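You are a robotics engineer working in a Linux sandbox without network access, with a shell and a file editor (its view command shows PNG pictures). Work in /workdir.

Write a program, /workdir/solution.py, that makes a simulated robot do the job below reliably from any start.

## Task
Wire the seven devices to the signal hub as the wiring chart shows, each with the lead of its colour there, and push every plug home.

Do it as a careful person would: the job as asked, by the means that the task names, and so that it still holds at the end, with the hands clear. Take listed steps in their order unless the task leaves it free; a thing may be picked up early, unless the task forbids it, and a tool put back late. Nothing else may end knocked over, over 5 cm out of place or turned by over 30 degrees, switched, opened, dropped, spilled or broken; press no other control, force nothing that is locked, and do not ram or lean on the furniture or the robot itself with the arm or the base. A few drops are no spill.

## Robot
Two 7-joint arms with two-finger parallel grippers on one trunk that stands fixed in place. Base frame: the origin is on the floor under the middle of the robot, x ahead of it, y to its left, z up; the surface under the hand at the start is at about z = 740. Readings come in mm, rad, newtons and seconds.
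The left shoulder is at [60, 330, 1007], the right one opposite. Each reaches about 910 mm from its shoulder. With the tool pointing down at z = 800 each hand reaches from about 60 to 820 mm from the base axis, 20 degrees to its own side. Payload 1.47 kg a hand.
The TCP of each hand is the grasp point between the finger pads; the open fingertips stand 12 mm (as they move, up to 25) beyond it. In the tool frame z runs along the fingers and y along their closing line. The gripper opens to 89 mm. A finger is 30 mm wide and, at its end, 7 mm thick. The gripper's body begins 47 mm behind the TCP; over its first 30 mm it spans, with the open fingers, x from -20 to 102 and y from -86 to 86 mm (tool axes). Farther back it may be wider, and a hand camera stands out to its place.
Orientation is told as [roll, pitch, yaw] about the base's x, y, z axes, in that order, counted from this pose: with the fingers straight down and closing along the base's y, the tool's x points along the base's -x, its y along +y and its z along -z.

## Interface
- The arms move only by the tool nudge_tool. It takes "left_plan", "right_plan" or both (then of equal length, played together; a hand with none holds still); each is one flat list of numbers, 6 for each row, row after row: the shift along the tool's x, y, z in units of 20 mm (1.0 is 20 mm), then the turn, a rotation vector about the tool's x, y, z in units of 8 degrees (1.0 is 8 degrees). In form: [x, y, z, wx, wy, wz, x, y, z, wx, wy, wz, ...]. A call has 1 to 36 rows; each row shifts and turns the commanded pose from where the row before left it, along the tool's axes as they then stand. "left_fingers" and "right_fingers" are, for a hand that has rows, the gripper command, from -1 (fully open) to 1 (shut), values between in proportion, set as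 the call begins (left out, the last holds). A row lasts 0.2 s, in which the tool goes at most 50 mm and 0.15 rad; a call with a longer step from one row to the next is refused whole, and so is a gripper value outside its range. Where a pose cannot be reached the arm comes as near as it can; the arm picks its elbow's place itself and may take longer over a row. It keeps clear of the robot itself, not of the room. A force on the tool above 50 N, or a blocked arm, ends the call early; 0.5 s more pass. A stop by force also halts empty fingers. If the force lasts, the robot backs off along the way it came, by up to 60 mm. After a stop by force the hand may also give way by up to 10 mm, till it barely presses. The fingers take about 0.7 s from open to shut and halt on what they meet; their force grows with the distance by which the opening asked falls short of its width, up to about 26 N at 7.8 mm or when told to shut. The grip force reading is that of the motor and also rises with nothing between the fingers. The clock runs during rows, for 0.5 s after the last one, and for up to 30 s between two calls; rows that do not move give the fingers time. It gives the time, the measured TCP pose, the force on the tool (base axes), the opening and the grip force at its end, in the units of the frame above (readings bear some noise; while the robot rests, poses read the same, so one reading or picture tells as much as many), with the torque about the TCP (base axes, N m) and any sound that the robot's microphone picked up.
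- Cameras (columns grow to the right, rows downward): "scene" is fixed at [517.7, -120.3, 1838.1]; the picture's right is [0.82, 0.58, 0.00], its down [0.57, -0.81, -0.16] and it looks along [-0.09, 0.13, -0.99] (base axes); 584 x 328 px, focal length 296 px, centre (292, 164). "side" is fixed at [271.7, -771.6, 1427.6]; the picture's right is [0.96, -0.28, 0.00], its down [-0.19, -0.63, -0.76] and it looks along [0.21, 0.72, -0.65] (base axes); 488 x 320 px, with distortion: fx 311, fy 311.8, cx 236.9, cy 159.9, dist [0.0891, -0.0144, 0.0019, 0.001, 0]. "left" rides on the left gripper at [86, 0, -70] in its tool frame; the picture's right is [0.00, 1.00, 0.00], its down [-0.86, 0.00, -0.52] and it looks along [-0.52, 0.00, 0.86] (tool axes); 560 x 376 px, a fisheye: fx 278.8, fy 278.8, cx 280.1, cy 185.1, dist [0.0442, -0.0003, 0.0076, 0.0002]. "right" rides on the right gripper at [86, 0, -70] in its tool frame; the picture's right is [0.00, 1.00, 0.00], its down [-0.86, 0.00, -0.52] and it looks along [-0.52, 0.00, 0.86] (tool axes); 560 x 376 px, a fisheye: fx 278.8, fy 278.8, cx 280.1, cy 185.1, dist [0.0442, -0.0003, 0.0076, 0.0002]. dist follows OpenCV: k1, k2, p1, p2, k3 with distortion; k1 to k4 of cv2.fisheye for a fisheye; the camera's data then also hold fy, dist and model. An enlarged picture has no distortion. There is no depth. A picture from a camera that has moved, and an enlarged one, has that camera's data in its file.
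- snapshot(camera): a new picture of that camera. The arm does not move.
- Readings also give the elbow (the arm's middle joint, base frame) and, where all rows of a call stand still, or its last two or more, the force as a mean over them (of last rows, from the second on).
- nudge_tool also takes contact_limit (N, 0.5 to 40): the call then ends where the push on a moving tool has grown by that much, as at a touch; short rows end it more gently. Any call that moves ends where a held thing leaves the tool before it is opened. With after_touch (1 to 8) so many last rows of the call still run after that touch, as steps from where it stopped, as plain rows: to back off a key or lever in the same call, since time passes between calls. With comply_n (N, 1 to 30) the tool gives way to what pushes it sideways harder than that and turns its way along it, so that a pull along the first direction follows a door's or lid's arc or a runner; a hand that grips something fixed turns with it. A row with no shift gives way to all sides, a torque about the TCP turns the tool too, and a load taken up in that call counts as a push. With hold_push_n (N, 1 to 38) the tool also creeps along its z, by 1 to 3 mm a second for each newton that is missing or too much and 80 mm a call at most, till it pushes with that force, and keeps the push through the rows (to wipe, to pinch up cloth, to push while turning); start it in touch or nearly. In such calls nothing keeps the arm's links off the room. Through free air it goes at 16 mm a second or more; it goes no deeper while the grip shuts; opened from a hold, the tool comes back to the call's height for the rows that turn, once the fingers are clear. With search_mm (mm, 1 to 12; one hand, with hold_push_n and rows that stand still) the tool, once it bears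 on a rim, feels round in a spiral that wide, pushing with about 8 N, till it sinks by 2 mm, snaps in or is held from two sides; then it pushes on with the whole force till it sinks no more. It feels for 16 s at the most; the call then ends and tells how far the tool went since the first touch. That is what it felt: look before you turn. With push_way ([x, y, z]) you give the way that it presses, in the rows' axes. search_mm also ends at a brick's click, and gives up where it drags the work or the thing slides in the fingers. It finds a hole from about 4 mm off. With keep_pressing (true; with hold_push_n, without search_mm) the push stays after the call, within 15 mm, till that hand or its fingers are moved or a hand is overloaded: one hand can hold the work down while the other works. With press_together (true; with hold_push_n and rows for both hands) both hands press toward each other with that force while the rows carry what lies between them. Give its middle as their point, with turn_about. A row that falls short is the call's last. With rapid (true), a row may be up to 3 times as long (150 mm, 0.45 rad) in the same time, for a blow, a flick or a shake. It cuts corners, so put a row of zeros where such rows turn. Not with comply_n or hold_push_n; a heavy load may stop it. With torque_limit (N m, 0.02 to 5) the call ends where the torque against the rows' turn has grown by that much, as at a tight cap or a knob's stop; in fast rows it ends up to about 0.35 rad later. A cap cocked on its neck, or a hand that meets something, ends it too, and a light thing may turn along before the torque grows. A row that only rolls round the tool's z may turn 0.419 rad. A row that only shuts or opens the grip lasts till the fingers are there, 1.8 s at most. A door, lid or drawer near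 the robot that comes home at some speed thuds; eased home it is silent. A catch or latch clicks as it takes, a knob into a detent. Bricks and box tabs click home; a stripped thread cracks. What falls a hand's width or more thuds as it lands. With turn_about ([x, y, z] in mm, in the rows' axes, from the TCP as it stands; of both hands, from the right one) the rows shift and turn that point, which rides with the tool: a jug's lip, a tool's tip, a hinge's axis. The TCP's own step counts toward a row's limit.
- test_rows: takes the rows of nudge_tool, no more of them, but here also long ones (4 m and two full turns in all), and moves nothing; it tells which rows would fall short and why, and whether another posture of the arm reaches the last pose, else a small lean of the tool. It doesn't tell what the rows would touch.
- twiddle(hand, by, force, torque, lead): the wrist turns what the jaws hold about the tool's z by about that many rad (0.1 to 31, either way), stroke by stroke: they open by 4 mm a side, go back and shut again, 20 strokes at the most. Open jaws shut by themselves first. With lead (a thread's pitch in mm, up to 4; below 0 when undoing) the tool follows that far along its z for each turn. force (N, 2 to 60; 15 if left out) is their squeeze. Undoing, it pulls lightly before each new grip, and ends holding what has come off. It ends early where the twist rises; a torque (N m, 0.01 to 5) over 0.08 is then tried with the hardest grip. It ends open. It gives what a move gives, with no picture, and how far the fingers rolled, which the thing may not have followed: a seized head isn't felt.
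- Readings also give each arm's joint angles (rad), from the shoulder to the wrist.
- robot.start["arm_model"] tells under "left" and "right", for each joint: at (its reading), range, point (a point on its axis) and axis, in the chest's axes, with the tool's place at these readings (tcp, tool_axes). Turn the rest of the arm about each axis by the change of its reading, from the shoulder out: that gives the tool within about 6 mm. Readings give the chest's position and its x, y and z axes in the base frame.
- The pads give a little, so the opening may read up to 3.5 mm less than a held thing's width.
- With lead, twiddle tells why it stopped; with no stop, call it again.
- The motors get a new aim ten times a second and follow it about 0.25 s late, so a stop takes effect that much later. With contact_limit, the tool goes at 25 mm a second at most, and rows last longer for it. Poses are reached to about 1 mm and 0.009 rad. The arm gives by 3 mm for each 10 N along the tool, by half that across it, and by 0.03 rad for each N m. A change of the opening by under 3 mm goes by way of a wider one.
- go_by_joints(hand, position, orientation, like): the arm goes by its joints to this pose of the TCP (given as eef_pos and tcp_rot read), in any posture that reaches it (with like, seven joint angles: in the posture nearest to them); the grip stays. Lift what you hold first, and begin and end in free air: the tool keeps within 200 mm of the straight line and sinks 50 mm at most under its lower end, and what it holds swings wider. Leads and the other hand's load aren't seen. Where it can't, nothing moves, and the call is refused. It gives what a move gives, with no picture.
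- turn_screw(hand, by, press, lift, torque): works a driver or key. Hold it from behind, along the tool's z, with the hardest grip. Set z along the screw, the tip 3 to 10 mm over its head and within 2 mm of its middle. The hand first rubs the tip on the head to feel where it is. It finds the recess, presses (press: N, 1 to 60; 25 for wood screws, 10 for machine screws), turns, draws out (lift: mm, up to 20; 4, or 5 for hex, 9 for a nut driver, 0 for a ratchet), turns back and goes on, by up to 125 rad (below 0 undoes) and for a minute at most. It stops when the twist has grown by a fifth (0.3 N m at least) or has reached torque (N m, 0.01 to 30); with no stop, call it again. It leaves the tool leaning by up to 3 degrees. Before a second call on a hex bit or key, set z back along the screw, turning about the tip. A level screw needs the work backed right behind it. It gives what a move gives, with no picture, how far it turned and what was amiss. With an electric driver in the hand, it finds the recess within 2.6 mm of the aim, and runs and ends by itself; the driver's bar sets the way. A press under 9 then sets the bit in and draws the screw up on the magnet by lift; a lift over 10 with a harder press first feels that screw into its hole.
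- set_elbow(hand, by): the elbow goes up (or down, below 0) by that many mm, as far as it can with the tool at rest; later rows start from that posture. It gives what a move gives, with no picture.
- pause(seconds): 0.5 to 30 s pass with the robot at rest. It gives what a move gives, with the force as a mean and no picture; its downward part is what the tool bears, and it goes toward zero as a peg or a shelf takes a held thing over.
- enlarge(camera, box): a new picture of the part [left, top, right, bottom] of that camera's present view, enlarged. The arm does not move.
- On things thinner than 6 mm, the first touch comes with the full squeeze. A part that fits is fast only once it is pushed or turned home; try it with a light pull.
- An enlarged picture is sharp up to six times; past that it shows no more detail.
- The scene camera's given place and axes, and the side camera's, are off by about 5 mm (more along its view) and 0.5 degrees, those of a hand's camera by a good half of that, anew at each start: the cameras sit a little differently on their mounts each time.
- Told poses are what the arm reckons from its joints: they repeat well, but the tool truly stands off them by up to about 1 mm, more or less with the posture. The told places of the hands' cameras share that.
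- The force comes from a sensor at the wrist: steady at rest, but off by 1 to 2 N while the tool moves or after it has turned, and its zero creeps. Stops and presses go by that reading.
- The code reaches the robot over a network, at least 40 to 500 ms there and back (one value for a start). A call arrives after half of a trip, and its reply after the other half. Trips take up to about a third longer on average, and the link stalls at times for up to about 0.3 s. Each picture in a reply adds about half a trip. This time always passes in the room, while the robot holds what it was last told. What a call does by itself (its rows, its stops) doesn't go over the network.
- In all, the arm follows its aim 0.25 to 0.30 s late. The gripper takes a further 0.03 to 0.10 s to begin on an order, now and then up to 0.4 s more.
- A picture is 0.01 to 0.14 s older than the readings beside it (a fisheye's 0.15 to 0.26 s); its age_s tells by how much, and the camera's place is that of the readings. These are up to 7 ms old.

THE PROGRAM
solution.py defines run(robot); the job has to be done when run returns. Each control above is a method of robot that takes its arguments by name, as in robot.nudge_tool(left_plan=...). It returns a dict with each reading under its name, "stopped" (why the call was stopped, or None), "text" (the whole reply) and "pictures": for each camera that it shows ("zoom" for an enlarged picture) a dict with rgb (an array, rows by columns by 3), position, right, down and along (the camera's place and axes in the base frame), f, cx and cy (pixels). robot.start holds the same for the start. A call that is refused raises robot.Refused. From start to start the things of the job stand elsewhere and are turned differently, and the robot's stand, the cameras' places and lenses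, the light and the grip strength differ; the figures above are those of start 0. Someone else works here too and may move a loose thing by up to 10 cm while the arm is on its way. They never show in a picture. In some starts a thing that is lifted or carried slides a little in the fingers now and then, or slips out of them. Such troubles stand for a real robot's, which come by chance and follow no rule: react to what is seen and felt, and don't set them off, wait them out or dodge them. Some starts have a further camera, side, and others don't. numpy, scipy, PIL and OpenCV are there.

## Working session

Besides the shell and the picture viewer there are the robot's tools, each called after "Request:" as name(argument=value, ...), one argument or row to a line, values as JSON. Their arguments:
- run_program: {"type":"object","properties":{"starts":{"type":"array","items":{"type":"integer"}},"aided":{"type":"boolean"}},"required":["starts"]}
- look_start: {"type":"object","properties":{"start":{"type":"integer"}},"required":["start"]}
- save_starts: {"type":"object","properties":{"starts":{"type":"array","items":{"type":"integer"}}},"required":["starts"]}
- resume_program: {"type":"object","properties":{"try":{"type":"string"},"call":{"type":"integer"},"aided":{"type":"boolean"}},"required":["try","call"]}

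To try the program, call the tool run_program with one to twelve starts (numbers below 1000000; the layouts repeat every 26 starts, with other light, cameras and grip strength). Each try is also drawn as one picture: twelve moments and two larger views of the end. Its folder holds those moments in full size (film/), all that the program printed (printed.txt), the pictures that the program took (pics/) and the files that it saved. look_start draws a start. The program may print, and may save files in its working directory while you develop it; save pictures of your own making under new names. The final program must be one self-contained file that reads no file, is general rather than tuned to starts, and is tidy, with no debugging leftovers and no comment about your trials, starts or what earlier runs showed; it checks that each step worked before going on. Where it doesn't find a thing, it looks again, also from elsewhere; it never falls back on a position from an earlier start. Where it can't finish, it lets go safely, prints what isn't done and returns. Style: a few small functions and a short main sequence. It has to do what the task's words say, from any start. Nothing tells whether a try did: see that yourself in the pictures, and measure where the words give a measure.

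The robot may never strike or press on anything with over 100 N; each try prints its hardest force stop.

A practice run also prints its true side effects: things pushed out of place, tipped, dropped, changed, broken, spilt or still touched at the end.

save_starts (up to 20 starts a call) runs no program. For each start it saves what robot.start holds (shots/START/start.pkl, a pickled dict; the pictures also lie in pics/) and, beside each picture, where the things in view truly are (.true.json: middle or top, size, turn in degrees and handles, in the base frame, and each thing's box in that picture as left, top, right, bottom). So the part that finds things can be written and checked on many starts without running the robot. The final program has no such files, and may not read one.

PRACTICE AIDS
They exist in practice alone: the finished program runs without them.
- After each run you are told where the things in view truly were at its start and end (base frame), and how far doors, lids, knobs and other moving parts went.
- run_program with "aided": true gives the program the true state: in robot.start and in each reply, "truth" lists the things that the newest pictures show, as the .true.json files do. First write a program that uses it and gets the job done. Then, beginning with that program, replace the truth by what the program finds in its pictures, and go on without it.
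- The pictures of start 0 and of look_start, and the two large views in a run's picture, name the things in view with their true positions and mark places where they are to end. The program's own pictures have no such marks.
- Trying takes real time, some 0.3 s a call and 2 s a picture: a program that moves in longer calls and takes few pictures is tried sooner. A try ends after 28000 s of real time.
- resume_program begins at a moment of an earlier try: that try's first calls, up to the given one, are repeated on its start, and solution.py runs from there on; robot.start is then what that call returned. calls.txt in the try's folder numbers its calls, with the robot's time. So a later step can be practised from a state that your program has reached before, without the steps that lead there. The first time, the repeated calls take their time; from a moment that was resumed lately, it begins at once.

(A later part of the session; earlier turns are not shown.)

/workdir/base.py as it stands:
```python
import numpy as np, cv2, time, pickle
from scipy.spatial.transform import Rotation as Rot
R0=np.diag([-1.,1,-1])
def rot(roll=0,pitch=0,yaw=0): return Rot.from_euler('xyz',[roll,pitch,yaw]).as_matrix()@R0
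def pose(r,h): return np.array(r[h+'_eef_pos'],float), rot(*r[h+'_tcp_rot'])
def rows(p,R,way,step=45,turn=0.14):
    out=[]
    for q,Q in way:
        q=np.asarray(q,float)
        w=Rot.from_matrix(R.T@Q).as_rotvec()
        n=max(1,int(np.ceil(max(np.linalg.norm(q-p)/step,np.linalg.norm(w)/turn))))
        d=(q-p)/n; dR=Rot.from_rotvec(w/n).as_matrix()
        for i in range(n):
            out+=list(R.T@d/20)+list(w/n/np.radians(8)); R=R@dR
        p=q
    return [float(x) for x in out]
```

View /workdir/view/a.png

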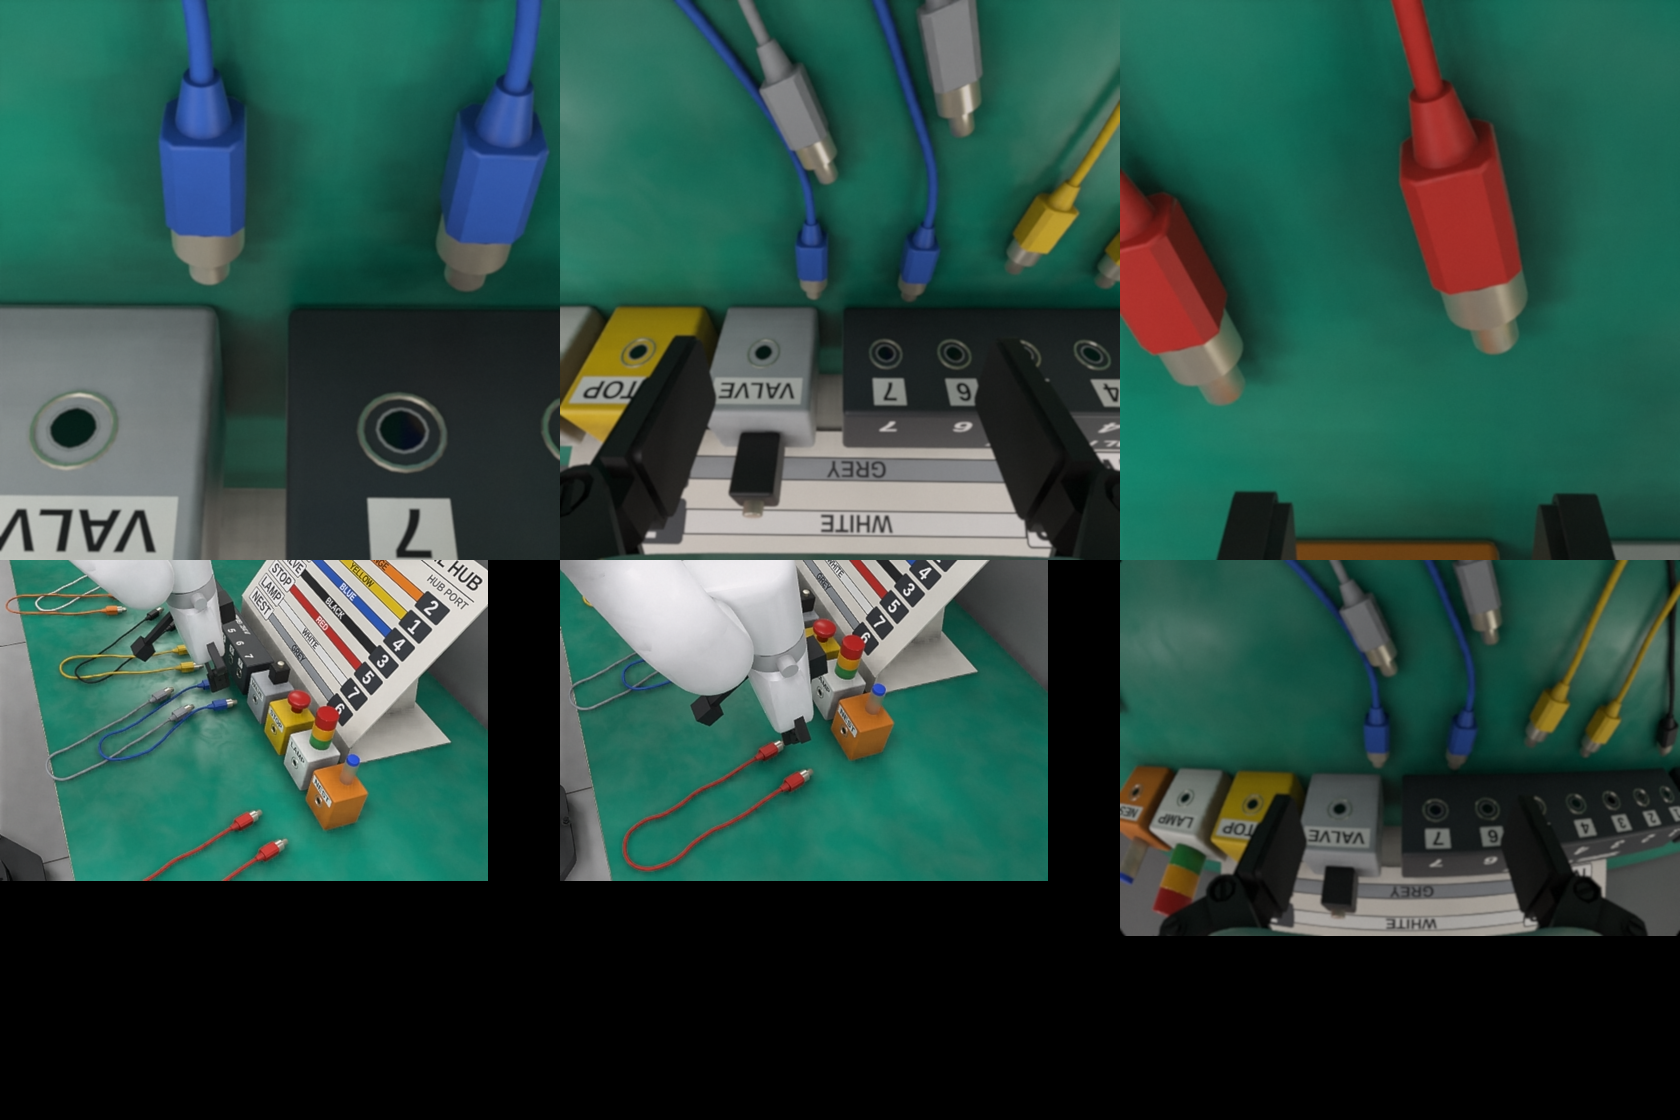

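```bash
cd /workdir; cat base.py > solution.py; cat >> solution.py <<'EOF'
import re
def run(robot):
    r=robot.start
    h='right'
    p,R=pose(r,h)
    for pitch in (-0.26,-0.1):
      for x in (400,480,560,620):
        line=[]
        for y in (-500,-400,-300,-200,-100,0,100,200,300):
            res=[]
            for s in (-1,1):
                way=[([x,y,850],rot(0,pitch,0)),([x,y,770],rot(0,pitch,0))]
                n0=len(rows(p,R,way,step=4000,turn=3))//6
                way+=[([x,y,770],rot(0,pitch,s*np.radians(a))) for a in range(10,181,10)]
                z=robot.test_rows(**{h+'_plan':rows(p,R,way,step=4000,turn=3)})
                m=re.search(r'row (\d+)',z['text'])
                k=int(m.group(1)) if m else 99
                res.append('X' if k<=n0 else str(s*min(180,10*(k-n0-1))))
                if x==480 and y in(-400,0) : print(z['text'])
            line.append(f'{y}:'+'..'.join(res))
        print(pitch,x,'  '.join(line))
EOF
```

```text
(no output)
```

Request:
run_program(
  starts=[0],
)

```text
start 0: the program ran to its end; ended at 19 s after 144 calls; force stops 0; side effects: none; picture: runs/004_start0/film.png
truly, at the start (base frame, mm): white lead middle [414.0, 279.0, 743.0]; white plug middle [522.0, 368.0, 747.0], turned -61.0 degrees; white plug middle [547.0, 320.0, 747.0], turned -62.0 degrees; orange lead middle [355.0, 236.0, 744.0]; orange plug middle [500.0, 222.0, 748.0], turned -107.0 degrees; orange plug middle [473.0, 173.0, 747.0], turned -100.0 degrees; black lead middle [450.0, 39.0, 744.0]; black plug middle [550.0, 137.0, 747.0], turned -59.0 degrees; black plug middle [579.0, 92.0, 747.0], turned -56.0 degrees; yellow lead middle [434.0, 6.0, 745.0]; yellow plug middle [574.0, 10.0, 747.0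], turned -93.0 degrees; yellow plug middle [564.0, -41.0, 747.0], turned -98.0 degrees; grey lead middle [375.0, -174.0, 743.0]; grey plug middle [492.0, -98.0, 747.0], turned -68.0 degrees; grey plug middle [512.0, -148.0, 747.0], turned -68.0 degrees; blue lead middle [458.0, -159.0, 743.0]
truly, at the end (base frame, mm): white lead middle [414.0, 279.0, 743.0]; white plug middle [522.0, 368.0, 747.0], turned -61.0 degrees; white plug middle [547.0, 320.0, 747.0], turned -62.0 degrees; orange lead middle [355.0, 236.0, 744.0]; orange plug middle [500.0, 222.0, 748.0], turned -107.0 degrees; orange plug middle [473.0, 173.0, 747.0], turned -100.0 degrees; black lead middle [450.0, 39.0, 744.0]; black plug middle [550.0, 137.0, 747.0], turned -59.0 degrees; black plug middle [579.0, 92.0, 747.0], turned -56.0 degrees; yellow lead middle [434.0, 6.0, 745.0]; yellow plug middle [574.0, 10.0, 747.0], turned -93.0 degrees; yellow plug middle [564.0, -41.0, 747.0], turned -98.0 degrees; grey lead middle [375.0, -174.0, 743.0]; grey plug middle [492.0, -98.0, 747.0], turned -68.0 degrees; grey plug middle [512.0, -148.0, 747.0], turned -68.0 degrees; blue lead middle [458.0, -159.0, 743.0]
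-0.26 400 -500:-180..10  -400:-180..30  -300:-180..50  -200:-180..60  -100:-180..70  0:-180..80  100:-180..90  200:-180..90  300:X..X
every row is in reach
right hand would fall short: row 6, 7, 8, 9, 10, 11, 12, 13, 14, 15, 16, 17, 18, 19, 20 (row 6: joint 7 at its end (1 is at the shoulder); short by 0.0 mm and 0.122 rad; another posture of the arm reaches the last pose)
every row is in reach
right hand would fall short: row 10, 11, 12, 13, 14, 15, 16, 17, 18, 19, 20 (row 10: joint 7 at its end (1 is at the shoulder); short by 0.0 mm and 0.052 rad; another posture of the arm reaches the last pose)
-0.26 480 -500:-180..20  -400:-180..30  -300:-180..40  -200:-180..60  -100:-180..70  0:-180..70  100:-180..80  200:X..X  300:X..X
-0.26 560 -500:-180..20  -400:-180..30  -300:-180..40  -200:-180..50  -100:-180..60  0:-180..70  100:-180..70  200:X..X  300:X..X
-0.26 620 -500:-180..20  -400:-180..30  -300:-180..40  -200:-180..50  -100:-180..50  0:-180..60  100:-70..60  200:X..X  300:X..X
-0.1 400 -500:-180..20  -400:-180..30  -300:-180..50  -200:-180..70  -100:-180..80  0:-180..80  100:-180..90  200:X..X  300:X..X
every row is in reach
right hand would fall short: row 6, 7, 8, 9, 10, 11, 12, 13, 14, 15, 16, 17, 18, 19, 20 (row 6: joint 7 at its end (1 is at the shoulder); short by 0.0 mm and 0.07 rad; another posture of the arm reaches the last pose)
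every row is in reach
right hand would fall short: row 11, 12, 13, 14, 15, 16, 17, 18, 19, 20 (row 11: joint 7 at its end (1 is at the shoulder); short by 1.0 mm and 0.209 rad; another posture of the arm reaches the last pose)
-0.1 480 -500:-180..20  -400:-180..30  -300:-180..50  -200:-180..60  -100:-180..70  0:-180..80  100:-180..80  200:X..X  300:X..X
-0.1 560 -500:-180..20  -400:-180..30  -300:-180..40  -200:-180..50  -100:-180..60  0:-180..70  100:-180..70  200:-40..60  300:X..X
-0.1 620 -500:-180..20  -400:-180..30  -300:-180..40  -200:-180..50  -100:-180..50  0:-180..60  100:-110..60  200:X..X  300:X..X
```

```bash
cd /workdir; cat runs/004*/printed.txt | cut -c1-300
```

```text
-0.26 400 -500:-180..10  -400:-180..30  -300:-180..50  -200:-180..60  -100:-180..70  0:-180..80  100:-180..90  200:-180..90  300:X..X
every row is in reach
right hand would fall short: row 6, 7, 8, 9, 10, 11, 12, 13, 14, 15, 16, 17, 18, 19, 20 (row 6: joint 7 at its end (1 is at the shoulder); short by 0.0 mm and 0.122 rad; another posture of the arm reaches the last pose)
every row is in reach
right hand would fall short: row 10, 11, 12, 13, 14, 15, 16, 17, 18, 19, 20 (row 10: joint 7 at its end (1 is at the shoulder); short by 0.0 mm and 0.052 rad; another posture of the arm reaches the last pose)
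-0.26 480 -500:-180..20  -400:-180..30  -300:-180..40  -200:-180..60  -100:-180..70  0:-180..70  100:-180..80  200:X..X  300:X..X
-0.26 560 -500:-180..20  -400:-180..30  -300:-180..40  -200:-180..50  -100:-180..60  0:-180..70  100:-180..70  200:X..X  300:X..X
-0.26 620 -500:-180..20  -400:-180..30  -300:-180..40  -200:-180..50  -100:-180..50  0:-180..60  100:-70..60  200:X..X  300:X..X
-0.1 400 -500:-180..20  -400:-180..30  -300:-180..50  -200:-180..70  -100:-180..80  0:-180..80  100:-180..90  200:X..X  300:X..X
every row is in reach
right hand would fall short: row 6, 7, 8, 9, 10, 11, 12, 13, 14, 15, 16, 17, 18, 19, 20 (row 6: joint 7 at its end (1 is at the shoulder); short by 0.0 mm and 0.07 rad; another posture of the arm reaches the last pose)
every row is in reach
right hand would fall short: row 11, 12, 13, 14, 15, 16, 17, 18, 19, 20 (row 11: joint 7 at its end (1 is at the shoulder); short by 1.0 mm and 0.209 rad; another posture of the arm reaches the last pose)
-0.1 480 -500:-180..20  -400:-180..30  -300:-180..50  -200:-180..60  -100:-180..70  0:-180..80  100:-180..80  200:X..X  300:X..X
-0.1 560 -500:-180..20  -400:-180..30  -300:-180..40  -200:-180..50  -100:-180..60  0:-180..70  100:-180..70  200:-40..60  300:X..X
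-0.1 620 -500:-180..20  -400:-180..30  -300:-180..40  -200:-180..50  -100:-180..50  0:-180..60  100:-110..60  200:X..X  300:X..X
```

```bash
cd /workdir; cat >> base.py <<'EOF'
class Arm:
    def __init__(s,robot,h): s.robot=robot; s.h=h; s.p,s.R=pose(robot.start,h)
    def go(s,way,fingers=None,step=45,still=0,tag='',**k):
        plan=rows(s.p,s.R,way,step)+[0.]*6*still
        if fingers is not None: k[s.h+'_fingers']=fingers
        r=s.robot.nudge_tool(**{s.h+'_plan':plan},**k)
        s.p,s.R=pose(r,s.h); h=s.h
        extra=[l for l in r['text'].split('\n') if not l.startswith(('left_','right_','chest','t:',h+' joints allow'))]
        print(tag,'t',r['t'],'want',np.round(way[-1][0],1) if way else '', 'at',r[h+'_eef_pos'],r[h+'_tcp_rot'],'F',r[h+'_ft_force'],'M',r[h+'_moment'],'op',r[h+'_opening'],r[h+'_grasp_force'],r['stopped'],extra)
        return r
def fing(mm): return float(np.clip(1-2*mm/88.9,-1,1))
EOF
cat base.py > solution.py; cat >> solution.py <<'EOF'
def run(robot):
    L=Arm(robot,'left'); A=Arm(robot,'right')
    L.go([([400,400,1000],rot())])
    P=-0.26
    Q=rot(0,P,0)
    A.go([([480,-270,800],Q)],fingers=fing(32))
    A.go([([480,-270,750],Q)],contact_limit=4,tag='touch32')
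    A.go([([480,-270,780],Q)],fingers=fing(14),still=3)
    A.go([([480,-270,750],Q)],contact_limit=4,tag='touch14')
    zt=A.p[2]
    A.go([([480,-270,800],Q)],fingers=fing(34))
    yaw=np.radians(-8); d=np.array([np.cos(yaw),np.sin(yaw),0]); Q=rot(0,P,yaw)
    c=np.array([564,-41,747.5])-5*d
    g=c-Q[:,2]*(zt+2-747.5)/np.cos(P)-d*1
    A.go([(g+[0,0,50],Q)])
    robot.enlarge(camera='right',box=[200,180,360,340])
    A.go([(g,Q)],step=15)
    robot.enlarge(camera='right',box=[200,180,360,340])
    A.go([],fingers=1,still=2,tag='grip')
    robot.enlarge(camera='right',box=[200,180,360,340])
    Q=rot(0,P,0); off=Q[:,2]*(zt+2-747.5)/np.cos(P)
    s=np.array([632.8,-24.8,773.1])
    g2=s-off-[32,0,0]
    A.go([(A.p+[0,0,30],A.R),(g2-[12,0,0],Q)],step=20,tag='front')
    robot.enlarge(camera='right',box=[200,180,360,340])
    robot.enlarge(camera='side',box=[230,110,330,190])
    A.go([(g2-[2,0,0],Q)],step=5)
    robot.enlarge(camera='right',box=[200,180,360,340])
    for i in range(10):
        r=A.go([(g2+[2.5*i,0,0],Q)],step=2,contact_limit=25,tag='in')
        if r['stopped']: break
    robot.enlarge(camera='right',box=[200,180,360,340])
    A.go([(A.p-[2,0,0],Q)],step=1,contact_limit=5,tag='pull')
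    A.go([],fingers=fing(26),still=3)
    A.go([(A.p+[-10,0,60],Q)],step=20)
    robot.enlarge(camera='right',box=[200,120,360,280])
    robot.enlarge(camera='side',box=[230,110,330,190])
EOF
cat > mont.py <<'EOF'
import sys,glob,cv2,numpy as np
def mont(files,out,w=420,cols=4):
    ims=[]
    for f in files:
        i=cv2.imread(f); s=w/max(i.shape[:2]); i=cv2.resize(i,None,fx=s,fy=s,interpolation=cv2.INTER_AREA if s<1 else cv2.INTER_CUBIC)
        cv2.putText(i,f.split('/')[-1][:-4],(3,14),0,0.5,(255,255,255),1); ims.append(i)
    H=max(i.shape[0] for i in ims)
    ims=[cv2.copyMakeBorder(i,0,H-i.shape[0],0,w-i.shape[1],0) for i in ims]
    while len(ims)%cols: ims.append(ims[0]*0)
    cv2.imwrite(out,np.vstack([np.hstack(ims[j:j+cols]) for j in range(0,len(ims),cols)]))
if __name__=='__main__':
    mont(sys.argv[3:],'/workdir/view/a.png',int(sys.argv[1]),int(sys.argv[2]))
EOF
```

```text
(no output)
```

Request:
run_program(
  starts=[0],
)

```text
start 0: the program ran to its end; ended at 37 s after 33 calls; force stops 1, the hardest at 51 N; side effects: none; picture: runs/005_start0/film.png
truly, at the start (base frame, mm): white lead middle [414.0, 279.0, 743.0]; white plug middle [522.0, 368.0, 747.0], turned -61.0 degrees; white plug middle [547.0, 320.0, 747.0], turned -62.0 degrees; orange lead middle [355.0, 236.0, 744.0]; orange plug middle [500.0, 222.0, 748.0], turned -107.0 degrees; orange plug middle [473.0, 173.0, 747.0], turned -100.0 degrees; black lead middle [450.0, 39.0, 744.0]; black plug middle [550.0, 137.0, 747.0], turned -59.0 degrees; black plug middle [579.0, 92.0, 747.0], turned -56.0 degrees; yellow lead middle [434.0, 6.0, 745.0]; yellow plug middle [574.0, 10.0, 747.0], turned -93.0 degrees; yellow plug middle [564.0, -41.0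, 747.0], turned -98.0 degrees; grey lead middle [375.0, -174.0, 743.0]; grey plug middle [492.0, -98.0, 747.0], turned -68.0 degrees; grey plug middle [512.0, -148.0, 747.0], turned -68.0 degrees; blue lead middle [458.0, -159.0, 743.0]
truly, at the end (base frame, mm): white lead middle [414.0, 279.0, 743.0]; white plug middle [522.0, 368.0, 747.0], turned -61.0 degrees; white plug middle [547.0, 320.0, 747.0], turned -62.0 degrees; orange lead middle [355.0, 236.0, 744.0]; orange plug middle [500.0, 222.0, 748.0], turned -107.0 degrees; orange plug middle [473.0, 173.0, 747.0], turned -100.0 degrees; black lead middle [450.0, 39.0, 744.0]; black plug middle [550.0, 137.0, 747.0], turned -59.0 degrees; black plug middle [579.0, 92.0, 747.0], turned -56.0 degrees; yellow lead middle [454.0, 10.0, 745.0]; yellow plug middle [577.0, 11.0, 748.0], turned -105.0 degrees; yellow plug middle [600.0, -23.0, 747.0], turned -99.0 degrees; grey lead middle [375.0, -174.0, 743.0]; grey plug middle [492.0, -98.0, 747.0], turned -68.0 degrees; grey plug middle [512.0, -148.0, 747.0], turned -68.0 degrees; blue lead middle [458.0, -159.0, 743.0]
.8 None []
 t 18.8 want [592.6 -24.8 796.4] at [591.2, -24.5, 795.5] [-0.001, -0.255, 0.005] F [-2.6, 0.0, -0.7] M [-0.01, 0.05, 0.0] op 15.2 25.5 None []
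in t 20.1 want [594.6 -24.8 796.4] at [591.3, -24.4, 795.9] [0.0, -0.255, 0.002] F [-7.9, 0.0, -1.2] M [-0.04, 0.2, -0.02] op 15.2 25.7 None []
in t 21.3 want [597.1 -24.8 796.4] at [591.6, -24.0, 796.2] [-0.005, -0.244, 0.0] F [-19.8, -5.2, 3.4] M [-0.09, 0.37, -0.19] op 15.2 26.4 None []
in t 23.0 want [599.6 -24.8 796.4] at [592.4, -22.9, 794.9] [-0.01, -0.251, 0.005] F [-31.5, -6.4, 4.9] M [-0.2, 0.55, -0.27] op 15.2 26.0 None []
in t 24.6 want [602.1 -24.8 796.4] at [601.4, -23.0, 794.5] [0.007, -0.253, 0.007] F [-30.0, -2.5, 0.7] M [-0.06, 0.68, -0.11] op 15.2 26.0 None []
in t 25.9 want [604.6 -24.8 796.4] at [602.6, -22.7, 795.3] [0.008, -0.253, 0.002] F [-31.3, -0.1, -1.9] M [0.01, 0.74, -0.02] op 14.8 26.0 None []
in t 27.1 want [607.1 -24.8 796.4] at [607.7, -22.8, 797.9] [0.003, -0.269, 0.002] F [-28.8, 2.7, -0.4] M [0.02, 0.68, 0.02] op 15.2 26.2 None []
in t 28.2 want [609.6 -24.8 796.4] at [608.9, -22.8, 798.3] [-0.002, -0.26, 0.001] F [-31.1, 3.1, 1.0] M [0.09, 0.69, 0.13] op 14.8 25.9 None []
in t 29.5 want [612.1 -24.8 796.4] at [609.0, -22.8, 798.4] [0.0, -0.258, 0.003] F [-37.2, 2.1, 5.9] M [0.06, 0.72, 0.09] op 14.8 26.6 None []
in t 30.9 want [614.6 -24.8 796.4] at [609.2, -22.9, 798.5] [0.0, -0.253, 0.007] F [-46.1, 1.0, 9.3] M [0.06, 0.79, 0.03] op 14.8 25.8 None []
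in t 32.1 want [617.1 -24.8 796.4] at [609.0, -22.8, 797.1] [-0.003, -0.249, 0.009] F [-2.0, 0.1, -0.4] M [-0.06, 0.11, -0.02] op 14.8 26.2 stopped in row 3 (right hand): the force on the tool passed its limit at 51 N (the readings are from after the stop); the commanded pose is now the measured one ['stops so far: 1, the hardest at 51 N', 'stopped in row 3 (right hand): the force on the tool passed its limit at 51 N (the readings are from after the stop); the commanded pose is now the measured one']
pull t 33.5 want [607.  -22.8 797.1] at [608.5, -23.4, 797.6] [0.002, -0.257, 0.0] F [-0.1, -0.2, -0.3] M [0.03, -0.01, 0.01] op 14.8 25.8 None ['stops so far: 1, the hardest at 51 N']
 t 35.0 want  at [608.4, -23.1, 797.6] [0.003, -0.257, 0.0] F [-0.2, -0.4, 0.1] M [0.05, -0.02, 0.02] op 25.8 0.0 None ['stops so far: 1, the hardest at 51 N']
 t 36.5 want [598.4 -23.1 857.6] at [597.7, -23.7, 857.1] [-0.002, -0.265, 0.001] F [-0.1, -0.3, -0.4] M [0.02, -0.04, 0.01] op 25.8 0.1 None ['stops so far: 1, the hardest at 51 N']
```

```bash
cd /workdir; cat runs/005*/printed.txt | cut -c1-400; python3 mont.py 420 4 runs/005*/pics/*zoom.png
```

```text
 t 1.6 want [ 400  400 1000] at [399.6, 400.0, 999.6] [-0.003, 0.002, 0.0] F [0.0, 0.4, 0.6] M [-0.05, 0.0, 0.0] op 88.9 0.2 None []
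 t 3.9 want [ 480 -270  800] at [480.2, -270.7, 800.3] [0.002, -0.259, -0.002] F [0.1, 0.2, -0.2] M [-0.03, 0.0, 0.01] op 31.5 0.1 None []
touch32 t 6.2 want [ 480 -270  750] at [479.1, -269.4, 768.4] [0.002, -0.259, 0.0] F [-1.6, -0.1, 2.3] M [-0.03, 0.09, -0.03] op 31.9 0.3 stopped in row 2 (right hand): the force on the tool changed by as much as was asked; the commanded pose now lies on the row's line, as far along as the tool got ["stopped in row 2 (right hand): the force on the tool changed by as much as was asked; the commande
 t 7.6 want [ 480 -270  780] at [480.9, -270.0, 779.3] [0.002, -0.259, 0.0] F [0.1, -0.2, 0.0] M [0.03, 0.03, 0.0] op 14.1 0.0 None []
touch14 t 9.1 want [ 480 -270  750] at [480.3, -269.4, 768.8] [-0.005, -0.261, 0.003] F [-1.5, 0.5, 1.6] M [0.04, 0.02, 0.01] op 14.1 0.2 stopped in row 1 (right hand): the force on the tool changed by as much as was asked; the commanded pose now lies on the row's line, as far along as the tool got ["stopped in row 1 (right hand): the force on the tool changed by as much as was asked; the commande
 t 10.5 want [ 480 -270  800] at [480.5, -271.1, 800.1] [0.002, -0.258, -0.002] F [0.0, 0.1, 0.2] M [-0.02, 0.01, 0.0] op 33.8 0.2 None []
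 t 12.3 want [551.9 -39.3 820.8] at [551.9, -39.1, 819.4] [-0.003, -0.265, -0.143] F [0.2, 0.1, 0.0] M [0.0, 0.0, 0.0] op 33.8 0.1 None []
 t 14.0 want [551.9 -39.3 770.8] at [551.1, -38.7, 771.4] [-0.002, -0.256, -0.133] F [0.1, 0.3, 0.2] M [-0.03, 0.02, -0.01] op 33.8 0.0 None []
grip t 15.6 want  at [551.2, -38.8, 771.7] [0.0, -0.256, -0.134] F [0.1, 0.1, 0.3] M [0.0, 0.01, 0.0] op 15.2 26.2 None []
front t 17.3 want [582.6 -24.8 796.4] at [582.9, -25.2, 796.6] [0.005, -0.262, -0.005] F [-0.3, 0.2, 0.2] M [-0.01, -0.02, 0.0] op 15.2 25.8 None []
 t 18.8 want [592.6 -24.8 796.4] at [591.2, -24.5, 795.5] [-0.001, -0.255, 0.005] F [-2.6, 0.0, -0.7] M [-0.01, 0.05, 0.0] op 15.2 25.5 None []
in t 20.1 want [594.6 -24.8 796.4] at [591.3, -24.4, 795.9] [0.0, -0.255, 0.002] F [-7.9, 0.0, -1.2] M [-0.04, 0.2, -0.02] op 15.2 25.7 None []
in t 21.3 want [597.1 -24.8 796.4] at [591.6, -24.0, 796.2] [-0.005, -0.244, 0.0] F [-19.8, -5.2, 3.4] M [-0.09, 0.37, -0.19] op 15.2 26.4 None []
in t 23.0 want [599.6 -24.8 796.4] at [592.4, -22.9, 794.9] [-0.01, -0.251, 0.005] F [-31.5, -6.4, 4.9] M [-0.2, 0.55, -0.27] op 15.2 26.0 None []
in t 24.6 want [602.1 -24.8 796.4] at [601.4, -23.0, 794.5] [0.007, -0.253, 0.007] F [-30.0, -2.5, 0.7] M [-0.06, 0.68, -0.11] op 15.2 26.0 None []
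in t 25.9 want [604.6 -24.8 796.4] at [602.6, -22.7, 795.3] [0.008, -0.253, 0.002] F [-31.3, -0.1, -1.9] M [0.01, 0.74, -0.02] op 14.8 26.0 None []
in t 27.1 want [607.1 -24.8 796.4] at [607.7, -22.8, 797.9] [0.003, -0.269, 0.002] F [-28.8, 2.7, -0.4] M [0.02, 0.68, 0.02] op 15.2 26.2 None []
in t 28.2 want [609.6 -24.8 796.4] at [608.9, -22.8, 798.3] [-0.002, -0.26, 0.001] F [-31.1, 3.1, 1.0] M [0.09, 0.69, 0.13] op 14.8 25.9 None []
in t 29.5 want [612.1 -24.8 796.4] at [609.0, -22.8, 798.4] [0.0, -0.258, 0.003] F [-37.2, 2.1, 5.9] M [0.06, 0.72, 0.09] op 14.8 26.6 None []
in t 30.9 want [614.6 -24.8 796.4] at [609.2, -22.9, 798.5] [0.0, -0.253, 0.007] F [-46.1, 1.0, 9.3] M [0.06, 0.79, 0.03] op 14.8 25.8 None []
in t 32.1 want [617.1 -24.8 796.4] at [609.0, -22.8, 797.1] [-0.003, -0.249, 0.009] F [-2.0, 0.1, -0.4] M [-0.06, 0.11, -0.02] op 14.8 26.2 stopped in row 3 (right hand): the force on the tool passed its limit at 51 N (the readings are from after the stop); the commanded pose is now the measured one ['stops so far: 1, the hardest at 51 N', 'stopped in row 3 (right hand): the force on the tool pass
pull t 33.5 want [607.  -22.8 797.1] at [608.5, -23.4, 797.6] [0.002, -0.257, 0.0] F [-0.1, -0.2, -0.3] M [0.03, -0.01, 0.01] op 14.8 25.8 None ['stops so far: 1, the hardest at 51 N']
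 t 35.0 want  at [608.4, -23.1, 797.6] [0.003, -0.257, 0.0] F [-0.2, -0.4, 0.1] M [0.05, -0.02, 0.02] op 25.8 0.0 None ['stops so far: 1, the hardest at 51 N']
 t 36.5 want [598.4 -23.1 857.6] at [597.7, -23.7, 857.1] [-0.002, -0.265, 0.001] F [-0.1, -0.3, -0.4] M [0.02, -0.04, 0.01] op 25.8 0.1 None ['stops so far: 1, the hardest at 51 N']
```

View /workdir/view/a.png

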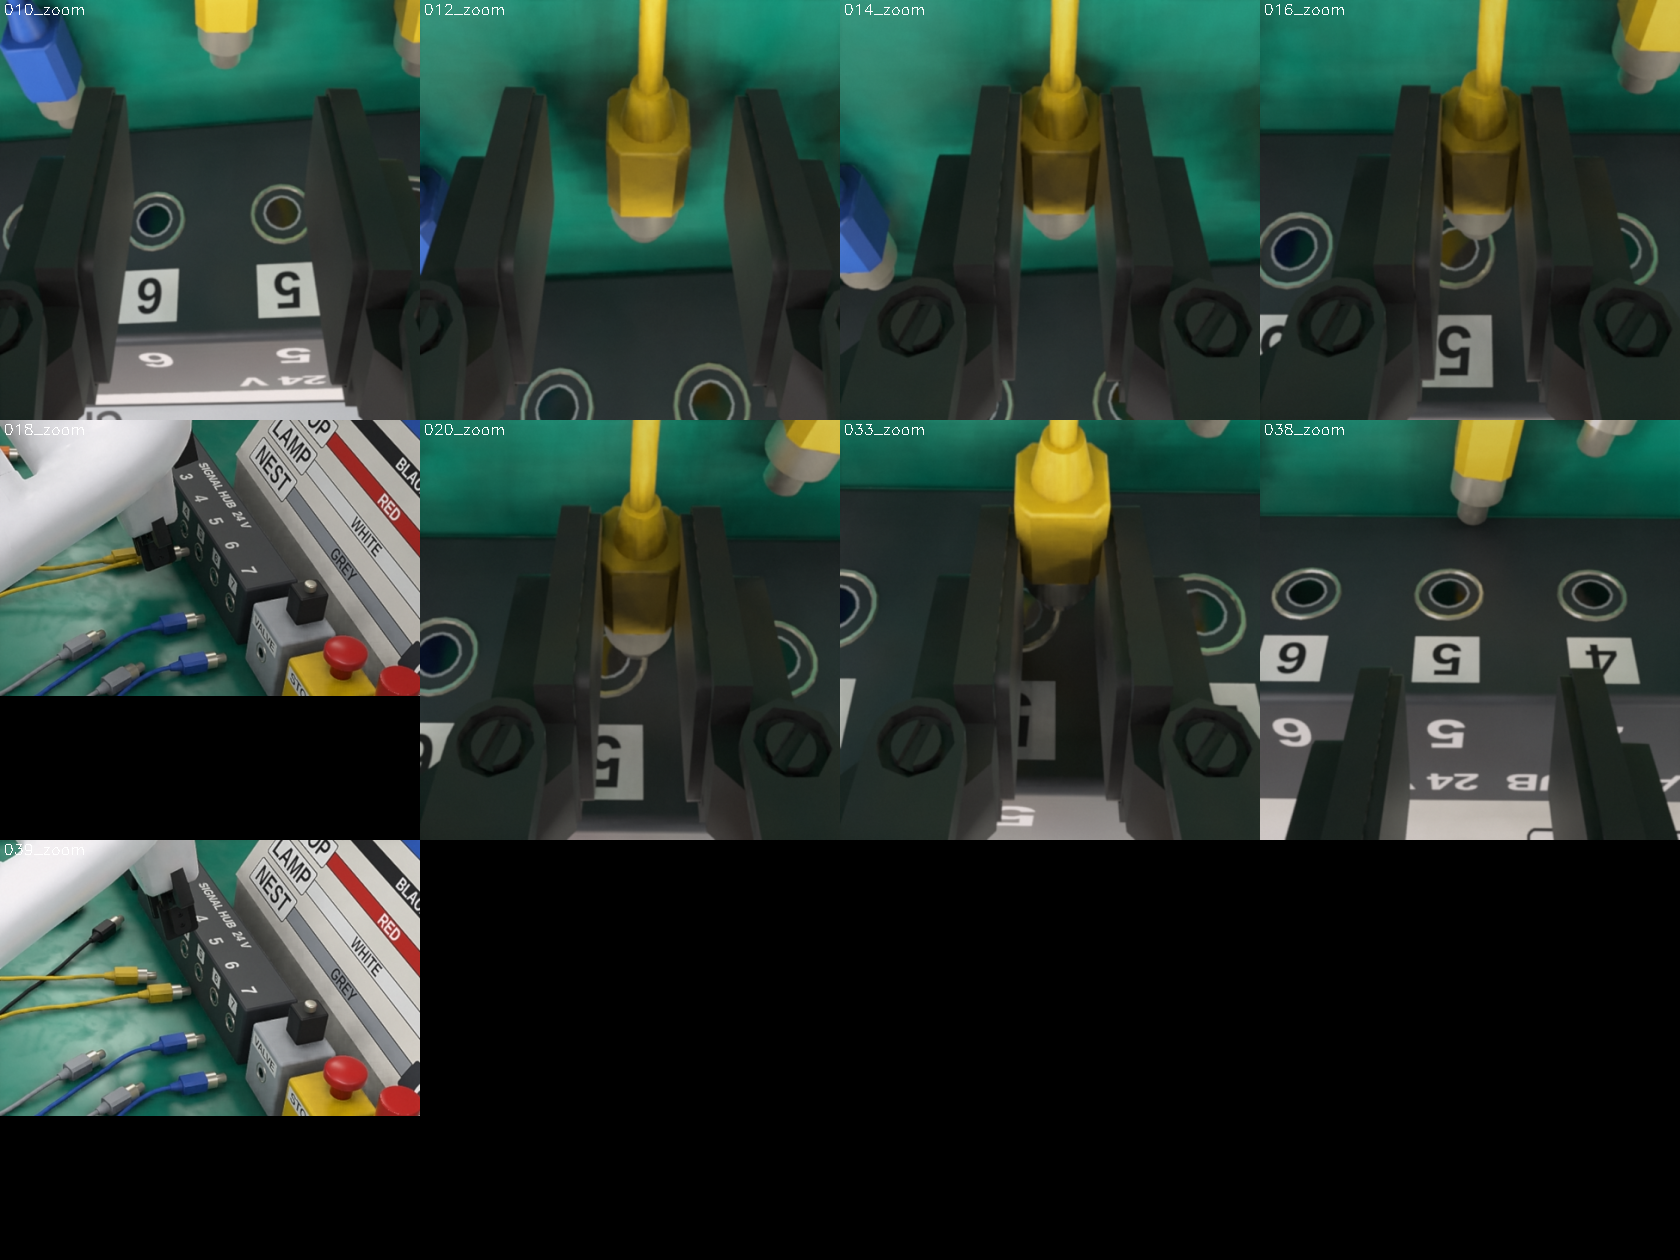

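```bash
cd /workdir; cat base.py > solution.py; cat >> solution.py <<'EOF'
def grip(A,x,y,yaw,P=-0.26):
    yaw=np.radians(yaw); d=np.array([np.cos(yaw),np.sin(yaw),0]); Q=rot(0,P,yaw)
    c=np.array([x,y,747.5])-5*d
    g=c-Q[:,2]*(770.8-747.5)/np.cos(P)-d*1
    A.go([(g+[0,0,50],Q)],fingers=fing(34))
    A.go([(g,Q)],step=15)
    A.go([],fingers=1,still=1,tag='grip')
def run(robot):
    L=Arm(robot,'left'); A=Arm(robot,'right')
    def look():
        robot.enlarge(camera='side',box=[130,40,390,320])
    A.go([([400,-450,1000],rot())])
    Q=rot(0,-0.26,0)
    grip(L,473,173,-10)
    L.go([(L.p+[0,0,100],Q)],step=20); look()
    L.go([([480,200,1050],Q)],step=30); look()
    L.go([([480,200,1260],Q)],step=30); look()
    robot.pause(seconds=1); look()
    L.go([([480,450,1260],Q)],step=30); look()
    L.go([([420,450,1200],Q),([580,450,790],Q)],step=30); look()
    L.go([],fingers=fing(30),still=2)
    L.go([(L.p+[0,0,100],Q)],step=30)
    grip(L,547,320,28)
    L.go([(L.p+[0,0,100],Q),([520,100,900],Q)],step=30); look()
    L.go([([520,-100,900],Q)],step=30); look()
    robot.enlarge(camera='scene',box=[200,60,440,300])
EOF
```

```text
(no output)
```

Request:
run_program(
  starts=[0],
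)

```text
start 0: the program ran to its end; ended at 37 s after 26 calls; force stops 0; side effects: ww white b is still touched; picture: runs/006_start0/film.png
truly, at the start (base frame, mm): white lead middle [414.0, 279.0, 743.0]; white plug middle [522.0, 368.0, 747.0], turned -61.0 degrees; white plug middle [547.0, 320.0, 747.0], turned -62.0 degrees; orange lead middle [355.0, 236.0, 744.0]; orange plug middle [500.0, 222.0, 748.0], turned -107.0 degrees; orange plug middle [473.0, 173.0, 747.0], turned -100.0 degrees; black lead middle [450.0, 39.0, 744.0]; black plug middle [550.0, 137.0, 747.0], turned -59.0 degrees; black plug middle [579.0, 92.0, 747.0], turned -56.0 degrees; yellow lead middle [434.0, 6.0, 745.0]; yellow plug middle [574.0, 10.0, 747.0], turned -93.0 degrees; yellow plug middle [564.0, -41.0, 747.0], turned -98.0 degrees; grey lead middle [375.0, -174.0, 743.0]; grey plug middle [492.0, -98.0, 747.0], turned -68.0 degrees; grey plug middle [512.0, -148.0, 747.0], turned -68.0 degrees; blue lead middle [458.0, -159.0, 743.0]
truly, at the end (base frame, mm): white lead middle [452.0, 51.0, 782.0]; white plug middle [503.0, 272.0, 748.0], turned -15.0 degrees; white plug middle [533.0, -101.0, 877.0], turned -90.0 degrees; orange lead middle [454.0, 455.0, 744.0]; orange plug middle [566.0, 395.0, 747.0], turned -132.0 degrees; orange plug middle [589.0, 444.0, 749.0], turned -84.0 degrees; black lead middle [450.0, 39.0, 744.0]; black plug middle [550.0, 137.0, 747.0], turned -59.0 degrees; black plug middle [579.0, 92.0, 747.0], turned -56.0 degrees; yellow lead middle [434.0, 6.0, 745.0]; yellow plug middle [574.0, 10.0, 747.0], turned -93.0 degrees; yellow plug middle [564.0, -41.0, 747.0], turned -98.0 degrees; grey lead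 middle [375.0, -174.0, 743.0]; grey plug middle [492.0, -98.0, 747.0], turned -68.0 degrees; grey plug middle [512.0, -148.0, 747.0], turned -68.0 degrees; blue lead middle [458.0, -159.0, 743.0]
 t 1.8 want [ 400 -450 1000] at [399.6, -451.1, 999.5] [0.002, -0.002, 0.004] F [0.2, 0.5, -0.2] M [-0.07, 0.03, 0.0] op 88.9 0.1 None []
 t 4.0 want [461.  175.1 820.8] at [460.5, 174.9, 820.4] [-0.002, -0.258, -0.176] F [0.1, -0.1, 0.0] M [0.02, 0.03, 0.01] op 33.8 0.0 None []
 t 5.5 want [461.  175.1 770.8] at [461.8, 175.1, 771.4] [-0.003, -0.26, -0.176] F [0.6, -0.3, 0.6] M [0.04, 0.1, 0.01] op 33.8 0.1 None []
grip t 6.5 want  at [461.6, 175.2, 771.5] [-0.003, -0.26, -0.176] F [0.3, -0.3, 0.5] M [0.04, 0.05, 0.0] op 15.2 25.6 None []
 t 8.2 want [461.6 175.2 871.5] at [460.8, 175.6, 871.7] [-0.002, -0.26, 0.004] F [0.3, -0.6, 0.0] M [0.09, 0.05, 0.02] op 15.2 25.6 None []
 t 10.4 want [ 480  200 1050] at [480.1, 198.4, 1049.6] [0.004, -0.26, 0.002] F [0.3, -0.3, -0.2] M [0.05, 0.04, 0.01] op 15.2 26.2 None []
 t 12.9 want [ 480  200 1260] at [478.9, 199.4, 1259.3] [0.005, -0.26, 0.0] F [0.3, -0.5, -0.5] M [0.07, 0.05, 0.01] op 14.8 26.0 None []
 t 17.5 want [ 480  450 1260] at [481.3, 450.2, 1259.6] [0.002, -0.262, -0.001] F [0.2, -0.2, -0.3] M [0.05, 0.02, 0.01] op 14.8 25.7 None []
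 t 22.8 want [580 450 790] at [580.7, 447.8, 790.0] [-0.002, -0.258, -0.001] F [0.1, -0.3, 0.0] M [0.05, 0.04, 0.01] op 14.8 26.0 None []
 t 25.0 want  at [580.0, 447.4, 790.1] [-0.002, -0.258, -0.001] F [0.1, -0.3, 0.4] M [0.03, 0.02, 0.01] op 30.0 0.0 None []
 t 26.6 want [580.  447.4 890.1] at [579.8, 447.3, 890.1] [-0.002, -0.26, -0.001] F [0.1, -0.4, 0.3] M [0.05, 0.03, 0.01] op 30.0 0.0 None []
 t 28.1 want [536.2 314.3 820.8] at [535.7, 314.9, 820.0] [0.0, -0.26, 0.487] F [0.1, -0.7, 0.9] M [0.07, 0.06, 0.02] op 33.8 0.0 None []
 t 29.5 want [536.2 314.3 770.8] at [537.2, 314.2, 771.1] [-0.002, -0.26, 0.483] F [-0.6, -0.8, 0.7] M [0.09, -0.06, 0.02] op 33.8 0.1 None []
grip t 30.8 want  at [537.1, 314.4, 771.1] [-0.001, -0.258, 0.494] F [-0.4, -0.7, 0.6] M [0.09, -0.03, 0.02] op 14.8 25.9 None []
 t 33.8 want [520 100 900] at [518.6, 99.9, 899.1] [0.002, -0.262, -0.007] F [0.3, -0.1, -0.2] M [0.03, 0.03, 0.01] op 15.2 25.8 None []
 t 36.1 want [ 520 -100  900] at [521.1, -101.1, 901.2] [0.0, -0.263, 0.002] F [-0.1, -0.8, -0.4] M [0.11, -0.03, 0.02] op 15.2 26.0 None []
```

```bash
cd /workdir; python3 mont.py 600 3 runs/006*/pics/*zoom.png
```

```text
(no output)
```

View /workdir/view/a.png

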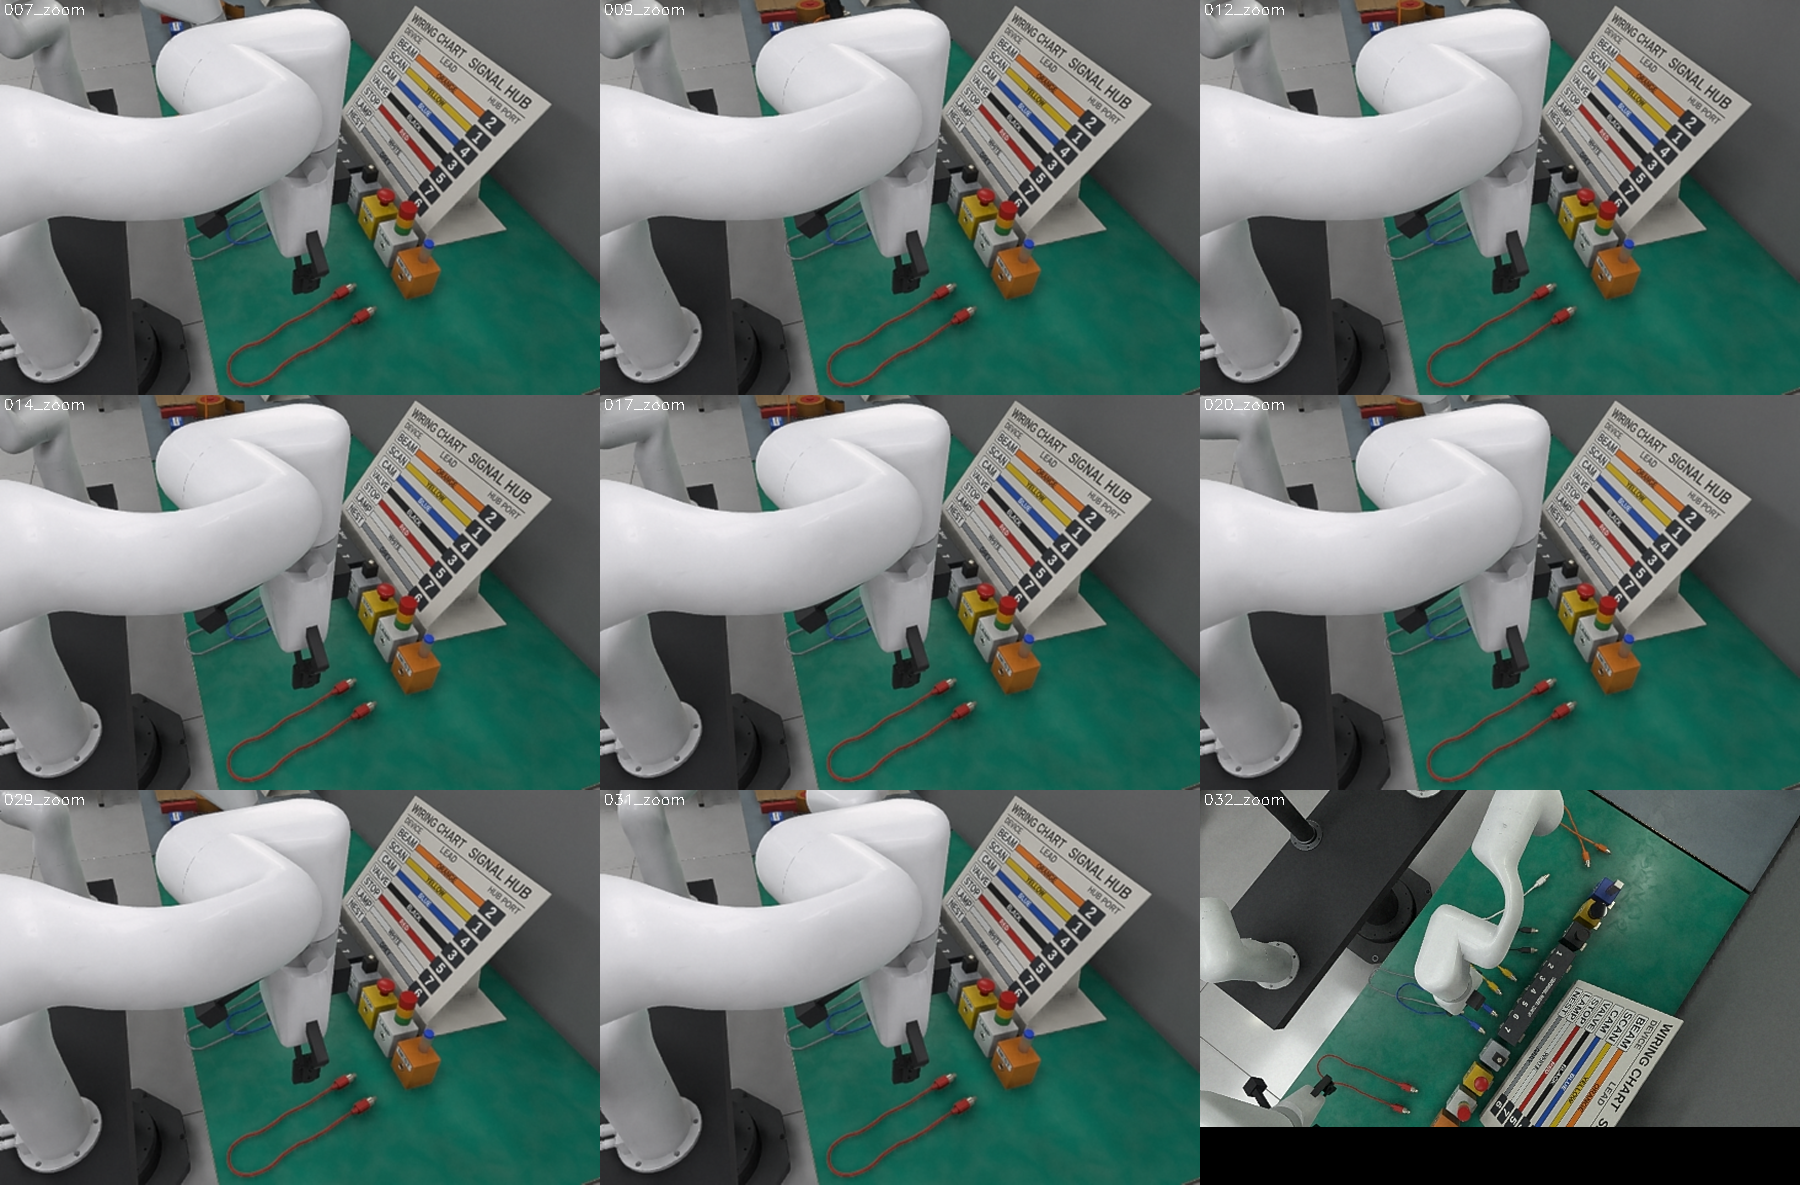

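```bash
cd /workdir; ls runs/006*/film; python3 -c "
import cv2,glob
for f in sorted(glob.glob('runs/006*/film/*'))[:2]+glob.glob('runs/006*/film.png'): print(cv2.imread(f).shape)"; python3 mont.py 520 3 runs/006*/film/0[3-9]*.png runs/006*/film/1*.png
```

```text
00_0s.png
01_5s.png
02_5s.png
03_11s.png
04_18s.png
05_18s.png
06_23s.png
07_23s.png
08_28s.png
09_34s.png
10_34s.png
11_37s.png
(400, 640, 3)
(400, 640, 3)
(1000, 1280, 3)
```

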